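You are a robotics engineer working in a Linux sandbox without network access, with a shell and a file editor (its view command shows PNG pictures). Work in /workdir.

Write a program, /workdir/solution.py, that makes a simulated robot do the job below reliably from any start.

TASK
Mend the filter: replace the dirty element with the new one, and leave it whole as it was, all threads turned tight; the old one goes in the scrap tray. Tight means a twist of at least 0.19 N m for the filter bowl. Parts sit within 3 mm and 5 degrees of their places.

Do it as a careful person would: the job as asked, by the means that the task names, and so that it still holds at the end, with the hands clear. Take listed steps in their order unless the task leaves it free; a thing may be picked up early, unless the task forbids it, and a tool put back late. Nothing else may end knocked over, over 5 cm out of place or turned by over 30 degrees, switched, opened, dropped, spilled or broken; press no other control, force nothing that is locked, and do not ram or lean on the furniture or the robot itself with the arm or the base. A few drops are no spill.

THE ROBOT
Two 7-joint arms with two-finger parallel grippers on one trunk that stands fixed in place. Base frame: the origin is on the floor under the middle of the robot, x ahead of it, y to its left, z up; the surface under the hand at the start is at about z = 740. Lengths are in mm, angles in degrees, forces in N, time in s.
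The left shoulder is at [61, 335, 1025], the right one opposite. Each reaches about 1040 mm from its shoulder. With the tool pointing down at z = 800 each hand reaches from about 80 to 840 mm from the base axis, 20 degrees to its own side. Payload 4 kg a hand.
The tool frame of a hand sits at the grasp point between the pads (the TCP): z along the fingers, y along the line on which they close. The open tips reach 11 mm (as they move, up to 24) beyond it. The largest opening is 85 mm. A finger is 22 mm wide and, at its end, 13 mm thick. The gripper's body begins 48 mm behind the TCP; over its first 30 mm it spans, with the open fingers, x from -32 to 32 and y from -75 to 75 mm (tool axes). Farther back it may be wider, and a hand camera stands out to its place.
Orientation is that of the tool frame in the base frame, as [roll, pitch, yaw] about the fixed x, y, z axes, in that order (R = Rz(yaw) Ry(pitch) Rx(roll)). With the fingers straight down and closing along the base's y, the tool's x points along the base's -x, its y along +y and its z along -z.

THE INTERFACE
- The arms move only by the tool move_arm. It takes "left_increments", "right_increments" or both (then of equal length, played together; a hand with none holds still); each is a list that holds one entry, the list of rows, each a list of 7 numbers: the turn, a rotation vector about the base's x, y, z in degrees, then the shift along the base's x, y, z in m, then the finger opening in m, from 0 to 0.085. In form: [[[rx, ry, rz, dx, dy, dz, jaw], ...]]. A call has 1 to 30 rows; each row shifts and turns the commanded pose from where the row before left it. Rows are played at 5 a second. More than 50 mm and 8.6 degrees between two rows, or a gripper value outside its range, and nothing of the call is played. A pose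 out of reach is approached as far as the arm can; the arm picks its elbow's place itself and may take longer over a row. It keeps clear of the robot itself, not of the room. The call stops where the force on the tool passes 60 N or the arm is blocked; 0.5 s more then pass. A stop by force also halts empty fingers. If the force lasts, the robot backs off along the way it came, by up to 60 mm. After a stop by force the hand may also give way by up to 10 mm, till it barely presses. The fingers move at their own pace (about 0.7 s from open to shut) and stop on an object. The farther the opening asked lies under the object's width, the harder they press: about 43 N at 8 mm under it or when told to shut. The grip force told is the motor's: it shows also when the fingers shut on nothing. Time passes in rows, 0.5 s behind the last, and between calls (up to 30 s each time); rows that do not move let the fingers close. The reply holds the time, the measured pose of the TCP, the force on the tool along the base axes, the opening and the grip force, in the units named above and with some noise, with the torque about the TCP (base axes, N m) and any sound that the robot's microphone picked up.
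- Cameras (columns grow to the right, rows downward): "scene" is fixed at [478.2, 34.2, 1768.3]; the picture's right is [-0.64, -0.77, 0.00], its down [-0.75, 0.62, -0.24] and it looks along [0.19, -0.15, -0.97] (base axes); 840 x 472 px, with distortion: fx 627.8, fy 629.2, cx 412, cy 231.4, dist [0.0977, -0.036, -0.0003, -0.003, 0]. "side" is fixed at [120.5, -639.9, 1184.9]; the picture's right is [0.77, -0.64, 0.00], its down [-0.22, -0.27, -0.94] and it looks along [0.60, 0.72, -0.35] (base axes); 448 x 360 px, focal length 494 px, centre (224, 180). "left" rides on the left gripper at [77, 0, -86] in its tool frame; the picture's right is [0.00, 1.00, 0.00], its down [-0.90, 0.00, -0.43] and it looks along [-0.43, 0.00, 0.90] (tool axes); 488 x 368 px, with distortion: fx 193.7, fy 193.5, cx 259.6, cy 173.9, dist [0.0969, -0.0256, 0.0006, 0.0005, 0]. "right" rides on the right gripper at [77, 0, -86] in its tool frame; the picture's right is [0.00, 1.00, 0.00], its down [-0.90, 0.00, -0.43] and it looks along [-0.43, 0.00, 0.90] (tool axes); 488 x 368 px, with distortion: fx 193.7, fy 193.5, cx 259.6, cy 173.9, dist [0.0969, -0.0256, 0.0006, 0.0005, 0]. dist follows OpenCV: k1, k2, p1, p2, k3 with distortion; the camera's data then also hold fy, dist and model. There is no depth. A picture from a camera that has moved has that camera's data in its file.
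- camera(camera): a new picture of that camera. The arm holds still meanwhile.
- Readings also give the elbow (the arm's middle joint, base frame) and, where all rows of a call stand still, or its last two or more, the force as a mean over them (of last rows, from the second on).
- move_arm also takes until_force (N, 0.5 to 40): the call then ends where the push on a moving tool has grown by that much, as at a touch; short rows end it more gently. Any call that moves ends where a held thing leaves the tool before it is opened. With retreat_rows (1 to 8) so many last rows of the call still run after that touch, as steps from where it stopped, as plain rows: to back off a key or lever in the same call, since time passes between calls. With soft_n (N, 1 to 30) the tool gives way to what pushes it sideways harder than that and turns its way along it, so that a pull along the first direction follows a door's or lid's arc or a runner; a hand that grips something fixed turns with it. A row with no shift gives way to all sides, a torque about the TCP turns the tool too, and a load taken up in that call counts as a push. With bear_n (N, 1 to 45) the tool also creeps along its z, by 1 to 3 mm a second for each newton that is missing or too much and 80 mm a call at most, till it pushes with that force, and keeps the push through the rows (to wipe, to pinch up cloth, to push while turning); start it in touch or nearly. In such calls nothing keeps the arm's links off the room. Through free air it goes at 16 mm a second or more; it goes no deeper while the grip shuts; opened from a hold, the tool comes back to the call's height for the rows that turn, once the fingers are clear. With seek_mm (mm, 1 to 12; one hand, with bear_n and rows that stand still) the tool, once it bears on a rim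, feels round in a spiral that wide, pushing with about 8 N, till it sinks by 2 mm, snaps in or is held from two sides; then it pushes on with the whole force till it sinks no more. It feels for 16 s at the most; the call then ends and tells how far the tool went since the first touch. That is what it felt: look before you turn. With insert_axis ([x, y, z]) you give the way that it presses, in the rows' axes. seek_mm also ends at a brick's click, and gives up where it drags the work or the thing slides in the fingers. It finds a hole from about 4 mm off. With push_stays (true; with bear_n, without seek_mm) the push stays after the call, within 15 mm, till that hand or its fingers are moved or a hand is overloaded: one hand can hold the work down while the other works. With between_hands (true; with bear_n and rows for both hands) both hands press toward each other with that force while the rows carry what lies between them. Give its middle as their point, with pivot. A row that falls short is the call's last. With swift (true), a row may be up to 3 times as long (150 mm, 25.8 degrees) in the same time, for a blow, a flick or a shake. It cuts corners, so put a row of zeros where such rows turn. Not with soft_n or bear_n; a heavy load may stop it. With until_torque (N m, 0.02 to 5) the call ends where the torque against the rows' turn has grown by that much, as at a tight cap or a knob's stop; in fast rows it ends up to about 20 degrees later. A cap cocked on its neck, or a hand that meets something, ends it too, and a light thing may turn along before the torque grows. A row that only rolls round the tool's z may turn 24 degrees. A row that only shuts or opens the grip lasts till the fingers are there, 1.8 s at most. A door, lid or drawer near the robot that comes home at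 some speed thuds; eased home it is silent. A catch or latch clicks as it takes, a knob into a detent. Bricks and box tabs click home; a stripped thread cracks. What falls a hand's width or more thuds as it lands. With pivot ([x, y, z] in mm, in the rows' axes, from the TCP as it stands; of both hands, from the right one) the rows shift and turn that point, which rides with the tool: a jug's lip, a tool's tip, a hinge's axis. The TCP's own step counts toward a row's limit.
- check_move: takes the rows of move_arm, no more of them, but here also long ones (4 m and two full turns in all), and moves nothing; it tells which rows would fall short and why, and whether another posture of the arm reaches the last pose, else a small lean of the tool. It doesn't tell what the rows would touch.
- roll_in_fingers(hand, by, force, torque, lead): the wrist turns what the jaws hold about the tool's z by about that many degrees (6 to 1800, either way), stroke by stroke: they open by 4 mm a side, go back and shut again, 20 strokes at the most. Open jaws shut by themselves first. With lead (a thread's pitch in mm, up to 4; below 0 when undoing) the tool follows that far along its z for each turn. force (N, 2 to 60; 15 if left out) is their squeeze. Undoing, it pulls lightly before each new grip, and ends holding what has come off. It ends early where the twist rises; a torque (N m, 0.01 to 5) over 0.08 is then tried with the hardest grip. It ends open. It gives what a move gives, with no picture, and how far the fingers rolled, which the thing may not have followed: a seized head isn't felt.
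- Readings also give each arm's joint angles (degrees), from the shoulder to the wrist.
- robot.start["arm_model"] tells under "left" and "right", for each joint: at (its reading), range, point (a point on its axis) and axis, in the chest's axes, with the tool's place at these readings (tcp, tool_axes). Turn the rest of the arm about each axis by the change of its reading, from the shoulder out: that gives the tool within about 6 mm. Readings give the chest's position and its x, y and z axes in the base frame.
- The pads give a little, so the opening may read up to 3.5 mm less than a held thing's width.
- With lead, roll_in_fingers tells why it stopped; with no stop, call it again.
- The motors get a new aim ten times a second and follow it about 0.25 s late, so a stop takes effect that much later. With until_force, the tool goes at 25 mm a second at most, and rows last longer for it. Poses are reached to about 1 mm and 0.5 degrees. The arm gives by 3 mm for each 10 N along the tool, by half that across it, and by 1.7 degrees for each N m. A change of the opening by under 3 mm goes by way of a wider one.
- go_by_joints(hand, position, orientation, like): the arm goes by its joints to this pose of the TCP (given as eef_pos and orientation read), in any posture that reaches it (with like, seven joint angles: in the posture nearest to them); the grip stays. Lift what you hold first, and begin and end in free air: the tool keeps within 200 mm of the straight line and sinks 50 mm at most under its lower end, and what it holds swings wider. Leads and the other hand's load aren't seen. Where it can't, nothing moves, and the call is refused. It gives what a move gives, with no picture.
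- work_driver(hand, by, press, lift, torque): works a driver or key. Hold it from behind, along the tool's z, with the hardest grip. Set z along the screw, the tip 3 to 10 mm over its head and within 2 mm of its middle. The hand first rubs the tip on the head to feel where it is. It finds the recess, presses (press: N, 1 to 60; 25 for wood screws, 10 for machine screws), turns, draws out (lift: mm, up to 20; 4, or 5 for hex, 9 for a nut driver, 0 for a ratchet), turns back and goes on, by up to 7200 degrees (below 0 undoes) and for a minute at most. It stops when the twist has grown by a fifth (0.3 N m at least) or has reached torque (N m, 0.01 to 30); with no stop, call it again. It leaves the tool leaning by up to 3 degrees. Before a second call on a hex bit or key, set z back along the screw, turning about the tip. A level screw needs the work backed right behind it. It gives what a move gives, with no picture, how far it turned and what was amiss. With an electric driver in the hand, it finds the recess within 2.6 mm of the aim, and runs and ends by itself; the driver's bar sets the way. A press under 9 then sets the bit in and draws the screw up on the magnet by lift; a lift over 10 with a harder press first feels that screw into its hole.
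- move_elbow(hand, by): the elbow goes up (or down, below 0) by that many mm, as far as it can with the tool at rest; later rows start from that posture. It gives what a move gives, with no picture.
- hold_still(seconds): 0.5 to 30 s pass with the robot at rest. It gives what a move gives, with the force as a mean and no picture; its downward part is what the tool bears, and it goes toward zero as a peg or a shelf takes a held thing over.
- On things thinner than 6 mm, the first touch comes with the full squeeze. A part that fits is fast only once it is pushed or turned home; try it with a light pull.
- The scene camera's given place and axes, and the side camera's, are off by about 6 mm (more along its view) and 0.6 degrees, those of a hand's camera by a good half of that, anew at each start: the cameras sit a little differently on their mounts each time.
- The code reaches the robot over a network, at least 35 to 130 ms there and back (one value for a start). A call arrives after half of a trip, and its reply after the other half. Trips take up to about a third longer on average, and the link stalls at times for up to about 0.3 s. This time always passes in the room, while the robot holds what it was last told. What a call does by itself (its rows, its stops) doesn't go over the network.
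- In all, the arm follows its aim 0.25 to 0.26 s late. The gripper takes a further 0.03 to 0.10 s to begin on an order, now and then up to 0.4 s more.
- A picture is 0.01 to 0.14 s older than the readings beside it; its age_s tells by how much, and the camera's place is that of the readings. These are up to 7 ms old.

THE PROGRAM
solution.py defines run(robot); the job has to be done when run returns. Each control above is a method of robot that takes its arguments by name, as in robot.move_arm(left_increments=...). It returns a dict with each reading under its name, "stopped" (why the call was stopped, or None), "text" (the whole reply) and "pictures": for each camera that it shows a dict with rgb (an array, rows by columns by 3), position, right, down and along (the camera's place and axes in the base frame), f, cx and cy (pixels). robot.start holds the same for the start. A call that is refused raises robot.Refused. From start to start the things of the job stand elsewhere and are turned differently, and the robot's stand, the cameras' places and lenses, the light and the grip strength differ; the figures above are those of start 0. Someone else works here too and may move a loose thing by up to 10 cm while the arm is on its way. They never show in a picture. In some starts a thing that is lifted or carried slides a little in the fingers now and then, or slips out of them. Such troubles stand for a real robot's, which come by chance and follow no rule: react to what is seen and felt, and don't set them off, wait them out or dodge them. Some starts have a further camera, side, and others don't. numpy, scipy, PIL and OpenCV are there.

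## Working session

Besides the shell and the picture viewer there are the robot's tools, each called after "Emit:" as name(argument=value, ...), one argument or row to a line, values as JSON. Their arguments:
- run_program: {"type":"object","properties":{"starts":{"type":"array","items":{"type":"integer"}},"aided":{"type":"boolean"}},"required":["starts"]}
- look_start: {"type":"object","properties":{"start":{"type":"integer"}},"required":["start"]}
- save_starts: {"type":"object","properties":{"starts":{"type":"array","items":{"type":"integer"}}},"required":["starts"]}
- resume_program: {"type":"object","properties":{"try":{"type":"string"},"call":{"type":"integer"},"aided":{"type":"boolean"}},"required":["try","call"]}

Start 0 reads:
clock: 0.0
left_eef_pos: [439.8, 133.8, 1112.7]
left_orientation: [180.0, 0.0, -180.0]
left_contact_force: [-0.5, 0.6, 0.5]
left_moment: [-0.01, -0.03, 0.01]
left_grip_width: 85.0
left_grasp_force: 0.2
left_joint angles: [7.5, 17.9, -28.5, 75.0, 8.4, 89.2, 145.0]
left_elbow: [187.0, 320.6, 1425.7]
right_eef_pos: [472.9, -268.2, 1011.7]
right_orientation: [180.0, 0.0, 179.9]
right_contact_force: [0.0, 0.6, 1.6]
right_moment: [-0.03, -0.01, 0.02]
right_grip_width: 85.2
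right_grasp_force: 0.1
right_joint angles: [-36.2, 34.5, -73.6, 91.5, 33.6, 79.5, 139.0]
right_elbow: [244.3, -477.8, 1375.4]
chest position: [-0.1, 0.1, 1024.8]
chest axes: [[1.0, -0.0002, 0.0], [0.0002, 1.0, 0.0], [0.0, 0.0, 1.0]]
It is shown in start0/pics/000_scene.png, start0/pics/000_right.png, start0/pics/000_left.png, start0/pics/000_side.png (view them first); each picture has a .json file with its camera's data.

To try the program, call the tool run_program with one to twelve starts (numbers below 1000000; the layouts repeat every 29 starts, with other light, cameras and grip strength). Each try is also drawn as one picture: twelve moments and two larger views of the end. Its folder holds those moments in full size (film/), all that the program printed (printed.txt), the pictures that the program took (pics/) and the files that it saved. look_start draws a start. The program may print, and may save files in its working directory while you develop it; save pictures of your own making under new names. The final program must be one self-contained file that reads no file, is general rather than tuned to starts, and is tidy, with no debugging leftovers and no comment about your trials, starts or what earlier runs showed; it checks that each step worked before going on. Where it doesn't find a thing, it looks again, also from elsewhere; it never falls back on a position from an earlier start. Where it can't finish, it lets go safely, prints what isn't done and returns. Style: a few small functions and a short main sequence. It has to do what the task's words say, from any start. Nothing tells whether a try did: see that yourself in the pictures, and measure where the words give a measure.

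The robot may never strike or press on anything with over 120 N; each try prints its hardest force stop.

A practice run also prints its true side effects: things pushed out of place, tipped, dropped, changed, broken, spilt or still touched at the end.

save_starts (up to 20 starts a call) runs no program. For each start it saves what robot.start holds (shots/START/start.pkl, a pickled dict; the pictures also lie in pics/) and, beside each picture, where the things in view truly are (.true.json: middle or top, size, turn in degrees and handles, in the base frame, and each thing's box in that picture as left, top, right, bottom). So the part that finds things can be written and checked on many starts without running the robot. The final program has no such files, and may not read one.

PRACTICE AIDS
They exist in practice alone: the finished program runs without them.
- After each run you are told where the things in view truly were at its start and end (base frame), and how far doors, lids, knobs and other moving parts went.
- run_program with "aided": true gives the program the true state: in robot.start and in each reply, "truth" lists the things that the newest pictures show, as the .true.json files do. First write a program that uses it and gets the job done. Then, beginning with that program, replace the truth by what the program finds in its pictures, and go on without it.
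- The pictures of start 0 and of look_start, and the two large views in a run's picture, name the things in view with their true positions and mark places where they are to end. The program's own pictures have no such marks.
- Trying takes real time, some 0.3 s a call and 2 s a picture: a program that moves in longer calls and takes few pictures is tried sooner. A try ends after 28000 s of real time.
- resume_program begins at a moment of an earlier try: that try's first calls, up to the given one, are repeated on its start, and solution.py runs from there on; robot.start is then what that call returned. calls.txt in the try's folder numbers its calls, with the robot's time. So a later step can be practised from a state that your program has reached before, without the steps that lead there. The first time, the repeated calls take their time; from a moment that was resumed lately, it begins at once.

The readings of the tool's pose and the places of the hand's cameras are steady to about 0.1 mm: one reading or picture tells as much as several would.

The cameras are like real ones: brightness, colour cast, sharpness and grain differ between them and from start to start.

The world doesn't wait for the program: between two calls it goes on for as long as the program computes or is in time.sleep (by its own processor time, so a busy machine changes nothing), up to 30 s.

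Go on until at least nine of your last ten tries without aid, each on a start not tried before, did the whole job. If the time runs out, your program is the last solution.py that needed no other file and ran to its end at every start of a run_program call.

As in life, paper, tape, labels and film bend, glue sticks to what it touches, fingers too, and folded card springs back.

```bash
cd /workdir; ls -laR . | head -50; cat start0/pics/*.json; nproc; python3 -V
```

```text
.:
total 16
drwxr-xr-x  4 agent agent 4096 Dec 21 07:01 .
drwxr-xr-x 22 root  root  4096 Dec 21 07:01 ..
drwxr-xr-x  2 agent agent 4096 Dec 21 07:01 pics
drwxr-xr-x  3 agent agent 4096 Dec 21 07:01 start0

./pics:
total 8
drwxr-xr-x 2 agent agent 4096 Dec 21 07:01 .
drwxr-xr-x 4 agent agent 4096 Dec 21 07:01 ..

./start0:
total 12
drwxr-xr-x 3 agent agent 4096 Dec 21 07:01 .
drwxr-xr-x 4 agent agent 4096 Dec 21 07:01 ..
drwxr-xr-x 2 agent agent 4096 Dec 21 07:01 pics

./start0/pics:
total 1076
drwxr-xr-x 2 agent agent   4096 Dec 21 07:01 .
drwxr-xr-x 3 agent agent   4096 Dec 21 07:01 ..
-rw-r--r-- 1 agent agent    271 Jan  1  1970 000_left.json
-rw-r--r-- 1 agent agent 194022 Jan  1  1970 000_left.png
-rw-r--r-- 1 agent agent    269 Jan  1  1970 000_right.json
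-rw-r--r-- 1 agent agent 202708 Jan  1  1970 000_right.png
-rw-r--r-- 1 agent agent    274 Jan  1  1970 000_scene.json
-rw-r--r-- 1 agent agent 478234 Jan  1  1970 000_scene.png
-rw-r--r-- 1 agent agent    197 Jan  1  1970 000_side.json
-rw-r--r-- 1 agent agent 194735 Jan  1  1970 000_side.png
{"position": [362.4, 133.9, 1199.9], "right": [0.0002, 1.0, -0.0006], "down": [0.9027, 0.0001, 0.4303], "along": [0.4303, -0.0007, -0.9027], "f": 193.7, "cx": 259.6, "cy": 173.9, "fy": 193.5, "dist": [0.0969, -0.0256, 0.0006, 0.0005, 0], "model": "radial", "age_s": 0.03}{"position": [395.4, -268.3, 1098.3], "right": [0.0006, 1.0, -0.0], "down": [0.9023, -0.0006, 0.431], "along": [0.431, -0.0004, -0.9023], "f": 193.7, "cx": 259.6, "cy": 173.9, "fy": 193.5, "dist": [0.0969, -0.0256, 0.0006, 0.0005, 0], "model": "radial", "age_s": 0.028}{"position": [478.2, 34.2, 1768.3], "right": [-0.6373, -0.7706, 0.0], "down": [-0.7476, 0.6183, -0.2424], "along": [0.1868, -0.1545, -0.9702], "f": 627.8, "cx": 412.0, "cy": 231.4, "fy": 629.2, "dist": [0.0977, -0.036, -0.0003, -0.003, 0], "model": "radial", "age_s": 0.047}{"position": [120.5, -639.9, 1184.9], "right": [0.7718, -0.6359, 0.0], "down": [-0.2237, -0.2715, -0.9361], "along": [0.5952, 0.7225, -0.3518], "f": 494.5, "cx": 224.0, "cy": 180.0, "age_s": 0.048}2
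Python 3.13.15
```

View /workdir/start0/pics/000_scene.png

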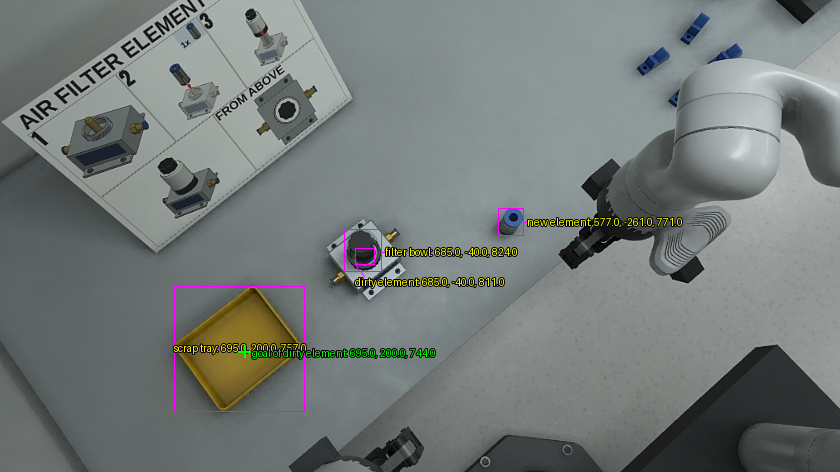

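View /workdir/start0/pics/000_right.png

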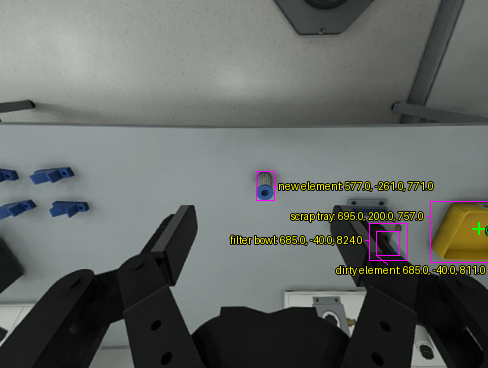

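View /workdir/start0/pics/000_left.png

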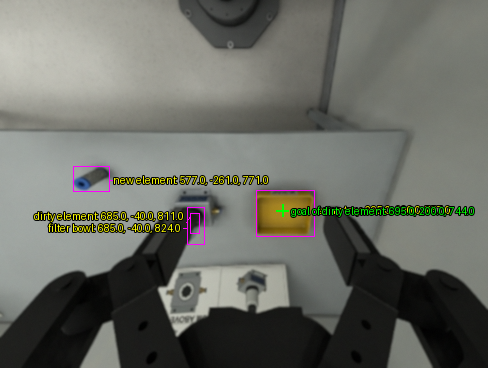

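View /workdir/start0/pics/000_side.png

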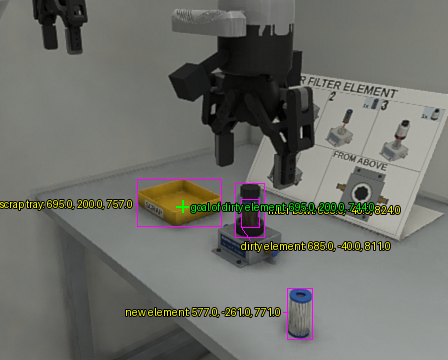

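Emit:
save_starts(
  starts=[0,1,2,3,4,5,6,7,8,9,10,11,12,13,14,15,16,17,18,19],
)

```text
shots/0: start.pkl, pics/000_scene.true.json, pics/000_right.true.json, pics/000_left.true.json, pics/000_side.true.json
shots/1: start.pkl, pics/000_scene.true.json, pics/000_right.true.json, pics/000_left.true.json, pics/000_side.true.json
shots/2: start.pkl, pics/000_scene.true.json, pics/000_right.true.json, pics/000_left.true.json, pics/000_side.true.json
shots/3: start.pkl, pics/000_scene.true.json, pics/000_right.true.json, pics/000_left.true.json, pics/000_side.true.json
shots/4: start.pkl, pics/000_scene.true.json, pics/000_right.true.json, pics/000_left.true.json, pics/000_side.true.json
shots/5: start.pkl, pics/000_scene.true.json, pics/000_right.true.json, pics/000_left.true.json, pics/000_side.true.json
shots/6: start.pkl, pics/000_scene.true.json, pics/000_right.true.json, pics/000_left.true.json, pics/000_side.true.json
shots/7: start.pkl, pics/000_scene.true.json, pics/000_right.true.json, pics/000_left.true.json, pics/000_side.true.json
shots/8: start.pkl, pics/000_scene.true.json, pics/000_right.true.json, pics/000_left.true.json, pics/000_side.true.json
shots/9: start.pkl, pics/000_scene.true.json, pics/000_right.true.json, pics/000_left.true.json, pics/000_side.true.json
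shots/10: start.pkl, pics/000_scene.true.json, pics/000_right.true.json, pics/000_left.true.json, pics/000_side.true.json
shots/11: start.pkl, pics/000_scene.true.json, pics/000_right.true.json, pics/000_left.true.json, pics/000_side.true.json
shots/12: start.pkl, pics/000_scene.true.json, pics/000_right.true.json, pics/000_left.true.json, pics/000_side.true.json
shots/13: start.pkl, pics/000_scene.true.json, pics/000_right.true.json, pics/000_left.true.json, pics/000_side.true.json
shots/14: start.pkl, pics/000_scene.true.json, pics/000_right.true.json, pics/000_left.true.json, pics/000_side.true.json
shots/15: start.pkl, pics/000_scene.true.json, pics/000_right.true.json, pics/000_left.true.json, pics/000_side.true.json
shots/16: start.pkl, pics/000_scene.true.json, pics/000_right.true.json, pics/000_left.true.json, pics/000_side.true.json
shots/17: start.pkl, pics/000_scene.true.json, pics/000_right.true.json, pics/000_left.true.json, pics/000_side.true.json
shots/18: start.pkl, pics/000_scene.true.json, pics/000_right.true.json, pics/000_left.true.json, pics/000_side.true.json
shots/19: start.pkl, pics/000_scene.true.json, pics/000_right.true.json, pics/000_left.true.json, pics/000_side.true.json
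```

```bash
cd /workdir; ls -R shots | head -40; cat shots/0/pics/*scene.true.json; pip list 2>/dev/null
```

```text
shots:
0
1
10
11
12
13
14
15
16
17
18
19
2
3
4
5
6
7
8
9

shots/0:
pics
start.pkl

shots/0/pics:
000_left.json
000_left.png
000_left.true.json
000_right.json
000_right.png
000_right.true.json
000_scene.json
000_scene.png
000_scene.true.json
000_side.json
000_side.png
000_side.true.json

{"time_s": 0.0, "things": [{"name": "new element", "centre": [577.0, -261.0, 771.0], "size": [31.0, 31.0, 62.0], "yaw": -91.0, "tilt": 0, "foot_top_z": [740.0, 802.0], "box": [498, 208, 523, 235]}, {"name": "filter bowl", "centre": [685.0, -40.0, 824.0], "size": [54.0, 54.0, 87.0], "yaw": -90.0, "tilt": 0, "foot_top_z": [780.0, 867.0], "box": [344, 229, 381, 271]}, {"name": "dirty element", "centre": [685.0, -40.0, 811.0], "size": [31.0, 31.0, 62.0], "yaw": -90.0, "tilt": 0, "foot_top_z": [780.0, 842.0], "box": [355, 248, 374, 264]}, {"name": "scrap tray", "top": [695.0, 200.0, 744.0], "size": [132.0, 112.0], "yaw": -90.0}, {"name": "scrap tray", "centre": [695.0, 200.0, 757.0], "size": [150.0, 130.0, 35.0], "yaw": -90.0, "tilt": 0, "foot_top_z": [740.0, 775.0], "box": [174, 286, 304, 411]}]}
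```

Emit:
save_starts(
  starts=[20,21,22,23,24,25,26,27,28,29,30,31,32,33,34,35,36,37,38,39],
)

```text
shots/20: start.pkl, pics/000_scene.true.json, pics/000_right.true.json, pics/000_left.true.json, pics/000_side.true.json
shots/21: start.pkl, pics/000_scene.true.json, pics/000_right.true.json, pics/000_left.true.json, pics/000_side.true.json
shots/22: start.pkl, pics/000_scene.true.json, pics/000_right.true.json, pics/000_left.true.json, pics/000_side.true.json
shots/23: start.pkl, pics/000_scene.true.json, pics/000_right.true.json, pics/000_left.true.json, pics/000_side.true.json
shots/24: start.pkl, pics/000_scene.true.json, pics/000_right.true.json, pics/000_left.true.json, pics/000_side.true.json
shots/25: start.pkl, pics/000_scene.true.json, pics/000_right.true.json, pics/000_left.true.json, pics/000_side.true.json
shots/26: start.pkl, pics/000_scene.true.json, pics/000_right.true.json, pics/000_left.true.json, pics/000_side.true.json
shots/27: start.pkl, pics/000_scene.true.json, pics/000_right.true.json, pics/000_left.true.json, pics/000_side.true.json
shots/28: start.pkl, pics/000_scene.true.json, pics/000_right.true.json, pics/000_left.true.json, pics/000_side.true.json
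shots/29: start.pkl, pics/000_scene.true.json, pics/000_right.true.json, pics/000_left.true.json, pics/000_side.true.json
shots/30: start.pkl, pics/000_scene.true.json, pics/000_right.true.json, pics/000_left.true.json, pics/000_side.true.json
shots/31: start.pkl, pics/000_scene.true.json, pics/000_right.true.json, pics/000_left.true.json, pics/000_side.true.json
shots/32: start.pkl, pics/000_scene.true.json, pics/000_right.true.json, pics/000_left.true.json, pics/000_side.true.json
shots/33: start.pkl, pics/000_scene.true.json, pics/000_right.true.json, pics/000_left.true.json, pics/000_side.true.json
shots/34: start.pkl, pics/000_scene.true.json, pics/000_right.true.json, pics/000_left.true.json, pics/000_side.true.json
shots/35: start.pkl, pics/000_scene.true.json, pics/000_right.true.json, pics/000_left.true.json, pics/000_side.true.json
shots/36: start.pkl, pics/000_scene.true.json, pics/000_right.true.json, pics/000_left.true.json, pics/000_side.true.json
shots/37: start.pkl, pics/000_scene.true.json, pics/000_right.true.json, pics/000_left.true.json, pics/000_side.true.json
shots/38: start.pkl, pics/000_scene.true.json, pics/000_right.true.json, pics/000_left.true.json, pics/000_side.true.json
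shots/39: start.pkl, pics/000_scene.true.json, pics/000_right.true.json, pics/000_left.true.json, pics/000_side.true.json
```

```bash
cd /workdir; cat > summ.py <<'E'
import json,pickle,glob,sys,numpy as np
for s in range(40):
    d=pickle.load(open(f'shots/{s}/start.pkl','rb'))
    th={}
    for f in glob.glob(f'shots/{s}/pics/*.true.json'):
        for t in json.load(open(f))['things']:
            if 'centre' in t: th[t['name']]=t
    print(s, ' | '.join(f"{k[:5]} {v['centre']} {v['size']} y{v['yaw']} t{v['tilt']}" for k,v in sorted(th.items())).replace('.0',''), list(d['pictures']))
d=pickle.load(open(f'shots/0/start.pkl','rb'))
for k,v in d.items():
    if k!='pictures': print(k,v)
print({k:(v if k!='rgb' else v.shape) for k,v in d['pictures']['scene'].items()})
E
python3 summ.py
```

```text
0 dirty [685, -40, 811] [31, 31, 62] y-90 t0 | filte [685, -40, 824] [54, 54, 87] y-90 t0 | new e [577, -261, 771] [31, 31, 62] y-91 t0 | scrap [695, 200, 757] [150, 130, 35] y-90 t0 ['scene', 'right', 'left', 'side']
1 dirty [635, -40, 811] [31, 31, 62] y-90 t0 | filte [635, -40, 824] [54, 54, 87] y-90 t0 | new e [568, -145, 771] [31, 31, 62] y159 t0 | scrap [645, 200, 757] [150, 130, 35] y-90 t0 ['scene', 'right', 'left', 'side']
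2 dirty [585, -40, 811] [31, 31, 62] y-90 t0 | filte [585, -40, 824] [54, 54, 87] y-90 t0 | new e [678, -101, 771] [31, 31, 62] y-71 t0 | scrap [595, 200, 757] [150, 130, 35] y-90 t0 ['scene', 'right', 'left', 'side']
3 dirty [535, 60, 811] [31, 31, 62] y-90 t0 | filte [535, 60, 824] [54, 54, 87] y-90 t0 | new e [537, 145, 771] [31, 31, 62] y-43 t0 | scrap [545, 300, 757] [150, 130, 35] y-90 t0 ['scene', 'right', 'left', 'side']
4 dirty [585, -40, 811] [31, 31, 62] y-90 t0 | filte [585, -40, 824] [54, 54, 87] y-90 t0 | leafl [897, -49, 873] [420, 193, 265] y-84 t0 | new e [637, -134, 771] [31, 31, 62] y-27 t0 | scrap [595, 200, 757] [150, 130, 35] y-90 t0 ['scene', 'right', 'left', 'side']
5 dirty [585, -40, 811] [31, 31, 62] y-90 t0 | filte [585, -40, 824] [54, 54, 87] y-90 t0 | new e [573, -132, 771] [31, 31, 62] y66 t0 | scrap [595, 200, 757] [150, 130, 35] y-90 t0 ['scene', 'right', 'left', 'side']
6 dirty [585, 10, 811] [31, 31, 62] y-90 t0 | filte [585, 10, 824] [54, 54, 87] y-90 t0 | leafl [857, -30, 873] [420, 193, 265] y-76 t0 | new e [511, -182, 771] [31, 31, 62] y12 t0 | scrap [595, 250, 757] [150, 130, 35] y-90 t0 ['scene', 'right', 'left', 'side']
7 dirty [585, -40, 811] [31, 31, 62] y-90 t0 | filte [585, -40, 824] [54, 54, 87] y-90 t0 | new e [479, -115, 771] [31, 31, 62] y71 t0 | scrap [595, 200, 757] [150, 130, 35] y-90 t0 ['scene', 'right', 'left', 'side']
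8 dirty [535, 60, 811] [31, 31, 62] y-90 t0 | filte [535, 60, 824] [54, 54, 87] y-90 t0 | new e [647, -58, 771] [31, 31, 62] y-87 t0 | scrap [545, 300, 757] [150, 130, 35] y-90 t0 ['scene', 'right', 'left', 'side']
9 dirty [585, -40, 811] [31, 31, 62] y-90 t0 | filte [585, -40, 824] [54, 54, 87] y-90 t0 | new e [522, -220, 771] [31, 31, 62] y-151 t0 | scrap [595, 200, 757] [150, 130, 35] y-90 t0 ['scene', 'right', 'left', 'side']
10 dirty [535, -40, 811] [31, 31, 62] y-90 t0 | filte [535, -40, 824] [54, 54, 87] y-90 t0 | new e [430, -280, 771] [31, 31, 62] y-153 t0 | scrap [545, 200, 757] [150, 130, 35] y-90 t0 ['scene', 'right', 'left', 'side']
11 dirty [585, 10, 811] [31, 31, 62] y-90 t0 | filte [585, 10, 824] [54, 54, 87] y-90 t0 | leafl [875, 149, 873] [420, 193, 265] y-87 t0 | new e [422, -52, 771] [31, 31, 62] y-158 t0 | scrap [595, 250, 757] [150, 130, 35] y-90 t0 ['scene', 'right', 'left', 'side']
12 dirty [685, -40, 811] [31, 31, 62] y-90 t0 | filte [685, -40, 824] [54, 54, 87] y-90 t0 | new e [589, -170, 771] [31, 31, 62] y90 t0 | scrap [695, 200, 757] [150, 130, 35] y-90 t0 ['scene', 'right', 'left', 'side']
13 dirty [635, -40, 811] [31, 31, 62] y-90 t0 | filte [635, -40, 824] [54, 54, 87] y-90 t0 | new e [506, -200, 771] [31, 31, 62] y-137 t0 | scrap [645, 200, 757] [150, 130, 35] y-90 t0 ['scene', 'right', 'left', 'side']
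14 dirty [685, 10, 811] [31, 31, 62] y-90 t0 | filte [685, 10, 824] [54, 54, 87] y-90 t0 | new e [654, 87, 771] [31, 31, 62] y-14 t0 | scrap [695, 250, 757] [150, 130, 35] y-90 t0 ['scene', 'right', 'left', 'side']
15 dirty [635, 10, 811] [31, 31, 62] y-90 t0 | filte [635, 10, 824] [54, 54, 87] y-90 t0 | new e [721, -127, 771] [31, 31, 62] y25 t0 | scrap [645, 250, 757] [150, 130, 35] y-90 t0 ['scene', 'right', 'left', 'side']
16 blue  [565, -710, 755] [58, 18, 30] y-99 t0 | dirty [685, 10, 811] [31, 31, 62] y-90 t0 | filte [685, 10, 824] [54, 54, 87] y-90 t0 | new e [733, -169, 771] [31, 31, 62] y-83 t0 | scrap [695, 250, 757] [150, 130, 35] y-90 t0 ['scene', 'right', 'left', 'side']
17 dirty [535, -40, 811] [31, 31, 62] y-90 t0 | filte [535, -40, 824] [54, 54, 87] y-90 t0 | new e [419, 43, 771] [31, 31, 62] y29 t0 | scrap [545, 200, 757] [150, 130, 35] y-90 t0 ['scene', 'right', 'left', 'side']
18 dirty [635, 10, 811] [31, 31, 62] y-90 t0 | filte [635, 10, 824] [54, 54, 87] y-90 t0 | new e [548, -293, 771] [31, 31, 62] y88 t0 | scrap [645, 250, 757] [150, 130, 35] y-90 t0 ['scene', 'right', 'left', 'side']
19 dirty [535, -40, 811] [31, 31, 62] y-90 t0 | filte [535, -40, 824] [54, 54, 87] y-90 t0 | leafl [837, -43, 873] [420, 193, 265] y-87 t0 | new e [442, 9, 771] [31, 31, 62] y28 t0 | scrap [545, 200, 757] [150, 130, 35] y-90 t0 ['scene', 'right', 'left', 'side']
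20 dirty [635, -40, 811] [31, 31, 62] y-90 t0 | filte [635, -40, 824] [54, 54, 87] y-90 t0 | new e [516, -224, 771] [31, 31, 62] y-24 t0 | scrap [645, 200, 757] [150, 130, 35] y-90 t0 ['scene', 'right', 'left', 'side']
21 dirty [535, -40, 811] [31, 31, 62] y-90 t0 | filte [535, -40, 824] [54, 54, 87] y-90 t0 | leafl [758, -175, 873] [420, 193, 265] y-80 t0 | new e [532, -238, 771] [31, 31, 62] y-124 t0 | scrap [545, 200, 757] [150, 130, 35] y-90 t0 ['scene', 'right', 'left', 'side']
22 blue  [565, -760, 755] [58, 18, 30] y-99 t0 | dirty [685, -40, 811] [31, 31, 62] y-90 t0 | filte [685, -40, 824] [54, 54, 87] y-90 t0 | new e [671, -226, 771] [31, 31, 62] y-121 t0 | scrap [695, 200, 757] [150, 130, 35] y-90 t0 ['scene', 'right', 'left', 'side']
23 dirty [585, -40, 811] [31, 31, 62] y-90 t0 | filte [585, -40, 824] [54, 54, 87] y-90 t0 | new e [613, -170, 771] [31, 31, 62] y51 t0 | scrap [595, 200, 757] [150, 130, 35] y-90 t0 ['scene', 'right', 'left', 'side']
24 dirty [485, 10, 811] [31, 31, 62] y-90 t0 | filte [485, 10, 824] [54, 54, 87] y-90 t0 | leafl [797, -17, 873] [420, 193, 265] y-76 t0 | new e [525, -100, 771] [31, 31, 62] y-85 t0 | scrap [495, 250, 757] [150, 130, 35] y-90 t0 ['scene', 'right', 'left', 'side']
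25 dirty [585, 60, 811] [31, 31, 62] y-90 t0 | filte [585, 60, 824] [54, 54, 87] y-90 t0 | new e [482, 127, 771] [31, 31, 62] y12 t0 | scrap [595, 300, 757] [150, 130, 35] y-90 t0 ['scene', 'right', 'left', 'side']
26 dirty [585, -40, 811] [31, 31, 62] y-90 t0 | filte [585, -40, 824] [54, 54, 87] y-90 t0 | new e [478, -99, 771] [31, 31, 62] y-110 t0 | scrap [595, 200, 757] [150, 130, 35] y-90 t0 ['scene', 'right', 'left', 'side']
27 dirty [585, -40, 811] [31, 31, 62] y-90 t0 | filte [585, -40, 824] [54, 54, 87] y-90 t0 | new e [526, -219, 771] [31, 31, 62] y29 t0 | scrap [595, 200, 757] [150, 130, 35] y-90 t0 ['scene', 'right', 'left', 'side']
28 dirty [585, -40, 811] [31, 31, 62] y-90 t0 | filte [585, -40, 824] [54, 54, 87] y-90 t0 | new e [570, -235, 771] [31, 31, 62] y80 t0 | scrap [595, 200, 757] [150, 130, 35] y-90 t0 ['scene', 'right', 'left', 'side']
29 dirty [685, -40, 811] [31, 31, 62] y-90 t0 | filte [685, -40, 824] [54, 54, 87] y-90 t0 | new e [577, -261, 771] [31, 31, 62] y-91 t0 | scrap [695, 200, 757] [150, 130, 35] y-90 t0 ['scene', 'right', 'left', 'side']
30 dirty [635, -40, 811] [31, 31, 62] y-90 t0 | filte [635, -40, 824] [54, 54, 87] y-90 t0 | new e [568, -145, 771] [31, 31, 62] y159 t0 | scrap [645, 200, 757] [150, 130, 35] y-90 t0 ['scene', 'right', 'left', 'side']
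31 dirty [585, -40, 811] [31, 31, 62] y-90 t0 | filte [585, -40, 824] [54, 54, 87] y-90 t0 | leafl [860, -35, 873] [420, 193, 265] y-84 t0 | new e [678, -101, 771] [31, 31, 62] y-71 t0 | scrap [595, 200, 757] [150, 130, 35] y-90 t0 ['scene', 'right', 'left', 'side']
32 dirty [535, 60, 811] [31, 31, 62] y-90 t0 | filte [535, 60, 824] [54, 54, 87] y-90 t0 | leafl [794, 63, 873] [420, 193, 265] y-85 t0 | new e [537, 145, 771] [31, 31, 62] y-43 t0 | scrap [545, 300, 757] [150, 130, 35] y-90 t0 ['scene', 'right', 'left', 'side']
33 dirty [585, -40, 811] [31, 31, 62] y-90 t0 | filte [585, -40, 824] [54, 54, 87] y-90 t0 | new e [637, -134, 771] [31, 31, 62] y-27 t0 | scrap [595, 200, 757] [150, 130, 35] y-90 t0 ['scene', 'right', 'left', 'side']
34 dirty [585, -40, 811] [31, 31, 62] y-90 t0 | filte [585, -40, 824] [54, 54, 87] y-90 t0 | new e [573, -132, 771] [31, 31, 62] y66 t0 | scrap [595, 200, 757] [150, 130, 35] y-90 t0 ['scene', 'right', 'left', 'side']
35 dirty [585, 10, 811] [31, 31, 62] y-90 t0 | filte [585, 10, 824] [54, 54, 87] y-90 t0 | new e [511, -182, 771] [31, 31, 62] y12 t0 | scrap [595, 250, 757] [150, 130, 35] y-90 t0 ['scene', 'right', 'left', 'side']
36 dirty [585, -40, 811] [31, 31, 62] y-90 t0 | filte [585, -40, 824] [54, 54, 87] y-90 t0 | new e [479, -115, 771] [31, 31, 62] y71 t0 | scrap [595, 200, 757] [150, 130, 35] y-90 t0 ['scene', 'right', 'left', 'side']
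37 dirty [535, 60, 811] [31, 31, 62] y-90 t0 | filte [535, 60, 824] [54, 54, 87] y-90 t0 | leafl [878, 40, 873] [420, 193, 265] y-81 t0 | new e [647, -58, 771] [31, 31, 62] y-87 t0 | scrap [545, 300, 757] [150, 130, 35] y-90 t0 ['scene', 'right', 'left', 'side']
38 dirty [585, -40, 811] [31, 31, 62] y-90 t0 | filte [585, -40, 824] [54, 54, 87] y-90 t0 | new e [522, -220, 771] [31, 31, 62] y-151 t0 | scrap [595, 200, 757] [150, 130, 35] y-90 t0 ['scene', 'right', 'left', 'side']
39 dirty [535, -40, 811] [31, 31, 62] y-90 t0 | filte [535, -40, 824] [54, 54, 87] y-90 t0 | leafl [803, 83, 873] [420, 193, 265] y-97 t0 | new e [430, -280, 771] [31, 31, 62] y-153 t0 | scrap [545, 200, 757] [150, 130, 35] y-90 t0 ['scene', 'right', 'left', 'side']
stopped None
text clock: 0.0
left_eef_pos: [439.8, 133.8, 1112.7]
left_orientation: [180.0, 0.0, -180.0]
left_contact_force: [-0.5, 0.6, 0.5]
left_moment: [-0.01, -0.03, 0.01]
left_grip_width: 85.0
left_grasp_force: 0.2
left_joint angles: [7.5, 17.9, -28.5, 75.0, 8.4, 89.2, 145.0]
left_elbow: [187.0, 320.6, 1425.7]
right_eef_pos: [472.9, -268.2, 1011.7]
right_orientation: [180.0, 0.0, 179.9]
right_contact_force: [0.0, 0.6, 1.6]
right_moment: [-0.03, -0.01, 0.02]
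right_grip_width: 85.2
right_grasp_force: 0.1
right_joint angles: [-36.2, 34.5, -73.6, 91.5, 33.6, 79.5, 139.0]
right_elbow: [244.3, -477.8, 1375.4]
chest position: [-0.1, 0.1, 1024.8]
chest axes: [[1.0, -0.0002, 0.0], [0.0002, 1.0, 0.0], [0.0, 0.0, 1.0]]
clock 0.0
left_eef_pos [439.8, 133.8, 1112.7]
left_orientation [180.0, 0.0, -180.0]
left_contact_force [-0.5, 0.6, 0.5]
left_moment [-0.01, -0.03, 0.01]
left_grip_width 85.0
left_grasp_force 0.2
left_joint angles [7.5, 17.9, -28.5, 75.0, 8.4, 89.2, 145.0]
left_elbow [187.0, 320.6, 1425.7]
right_eef_pos [472.9, -268.2, 1011.7]
right_orientation [180.0, 0.0, 179.9]
right_contact_force [0.0, 0.6, 1.6]
right_moment [-0.03, -0.01, 0.02]
right_grip_width 85.2
right_grasp_force 0.1
right_joint angles [-36.2, 34.5, -73.6, 91.5, 33.6, 79.5, 139.0]
right_elbow [244.3, -477.8, 1375.4]
chest position [-0.1, 0.1, 1024.8]
chest axes [[1.0, -0.0002, 0.0], [0.0002, 1.0, 0.0], [0.0, 0.0, 1.0]]
arm_model {'left': {'at': [7.53, 17.89, -28.49, 75.01, 8.43, 89.16, 145.04], 'range': [[-175.0, 175.0], [-126.0, 126.0], [-175.0, 175.0], [2.0, 145.0], [-175.0, 175.0], [-117.0, 117.0], [-175.0, 175.0]], 'point': [[60.0, 330.0, -128.4], [60.7, 335.3, 0.0], [125.6, 333.2, 200.2], [186.1, 319.5, 401.3], [353.3, 194.9, 399.2], [440.0, 134.1, 397.6], [439.9, 133.9, 230.2]], 'axis': [[0.0, 0.0, -1.0], [0.1311, 0.9914, 0.0], [0.3046, -0.0403, 0.9516], [0.5652, 0.8119, -0.1465], [0.8194, -0.5731, -0.0147], [0.5731, 0.8195, 0.0], [-0.0001, 0.0001, -1.0]], 'slides': [False, False, False, False, False, False, False], 'tcp': [439.8, 133.9, 88.1], 'tool_axes': [[-1.0, 0.0002, 0.0001], [0.0002, 1.0, 0.0001], [-0.0001, 0.0001, -1.0]]}, 'right': {'at': [-36.17, 34.51, -73.58, 91.47, 33.56, 79.5, 138.96], 'range': [[-175.0, 175.0], [-126.0, 126.0], [-175.0, 175.0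], [2.0, 145.0], [-175.0, 175.0], [-117.0, 117.0], [-175.0, 175.0]], 'point': [[60.0, -330.0, -128.4], [56.8, -334.3, 0.0], [149.3, -409.8, 173.4], [242.5, -475.8, 350.2], [394.2, -336.9, 315.8], [472.7, -268.4, 296.6], [472.7, -268.2, 129.2]], 'axis': [[0.0, 0.0, 1.0], [0.5902, 0.8072, 0.0], [-0.4574, 0.3344, -0.824], [-0.4711, 0.6948, 0.5435], [-0.7422, -0.6452, 0.1813], [-0.6561, 0.7547, -0.0003], [-0.0008, -0.0004, 1.0]], 'slides': [False, False, False, False, False, False, False], 'tcp': [472.8, -268.1, -12.9], 'tool_axes': [[-1.0, 0.0007, -0.0008], [0.0007, 1.0, 0.0004], [0.0008, 0.0004, -1.0]]}}
{'position': array([ 478.2,   34.2, 1768.3]), 'right': array([-0.6373, -0.7706,  0.    ]), 'down': array([-0.7476,  0.6183, -0.2424]), 'along': array([ 0.1868, -0.1545, -0.9702]), 'f': 627.8, 'cx': 412.0, 'cy': 231.4, 'fy': 629.2, 'dist': array([ 0.0977, -0.036 , -0.0003, -0.003 ,  0.    ]), 'model': 'radial', 'age_s': 0.047, 'rgb': (472, 840, 3)}
```

```bash
cd /workdir; mkdir -p v; cat > mont.py <<'E'
import sys
from PIL import Image, ImageDraw
def mont(files,out,cols,scale=1.0,labels=None):
    ims=[Image.open(f).convert('RGB') if isinstance(f,str) else f for f in files]
    ims=[i.resize((int(i.width*scale),int(i.height*scale)),Image.LANCZOS) for i in ims]
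    w=max(i.width for i in ims);h=max(i.height for i in ims)
    M=Image.new('RGB',(w*cols,h*((len(ims)+cols-1)//cols)))
    for k,i in enumerate(ims):
        M.paste(i,((k%cols)*w,(k//cols)*h))
        if labels: ImageDraw.Draw(M).text(((k%cols)*w+3,(k//cols)*h+3),str(labels[k]),fill=(255,0,0))
    M.save(out)
E
python3 -c "
from mont import *
mont([f'shots/{s}/pics/000_scene.png' for s in range(1,13)],'v/a.png',3,0.75,list(range(1,13)))
mont([f'shots/{s}/pics/000_side.png' for s in range(1,13)],'v/b.png',4,1,list(range(1,13)))
im=Image.open('shots/0/pics/000_scene.png').crop((0,0,420,320)).resize((1680,1280),Image.LANCZOS).save('v/c.png')
"
```

```text
(no output)
```

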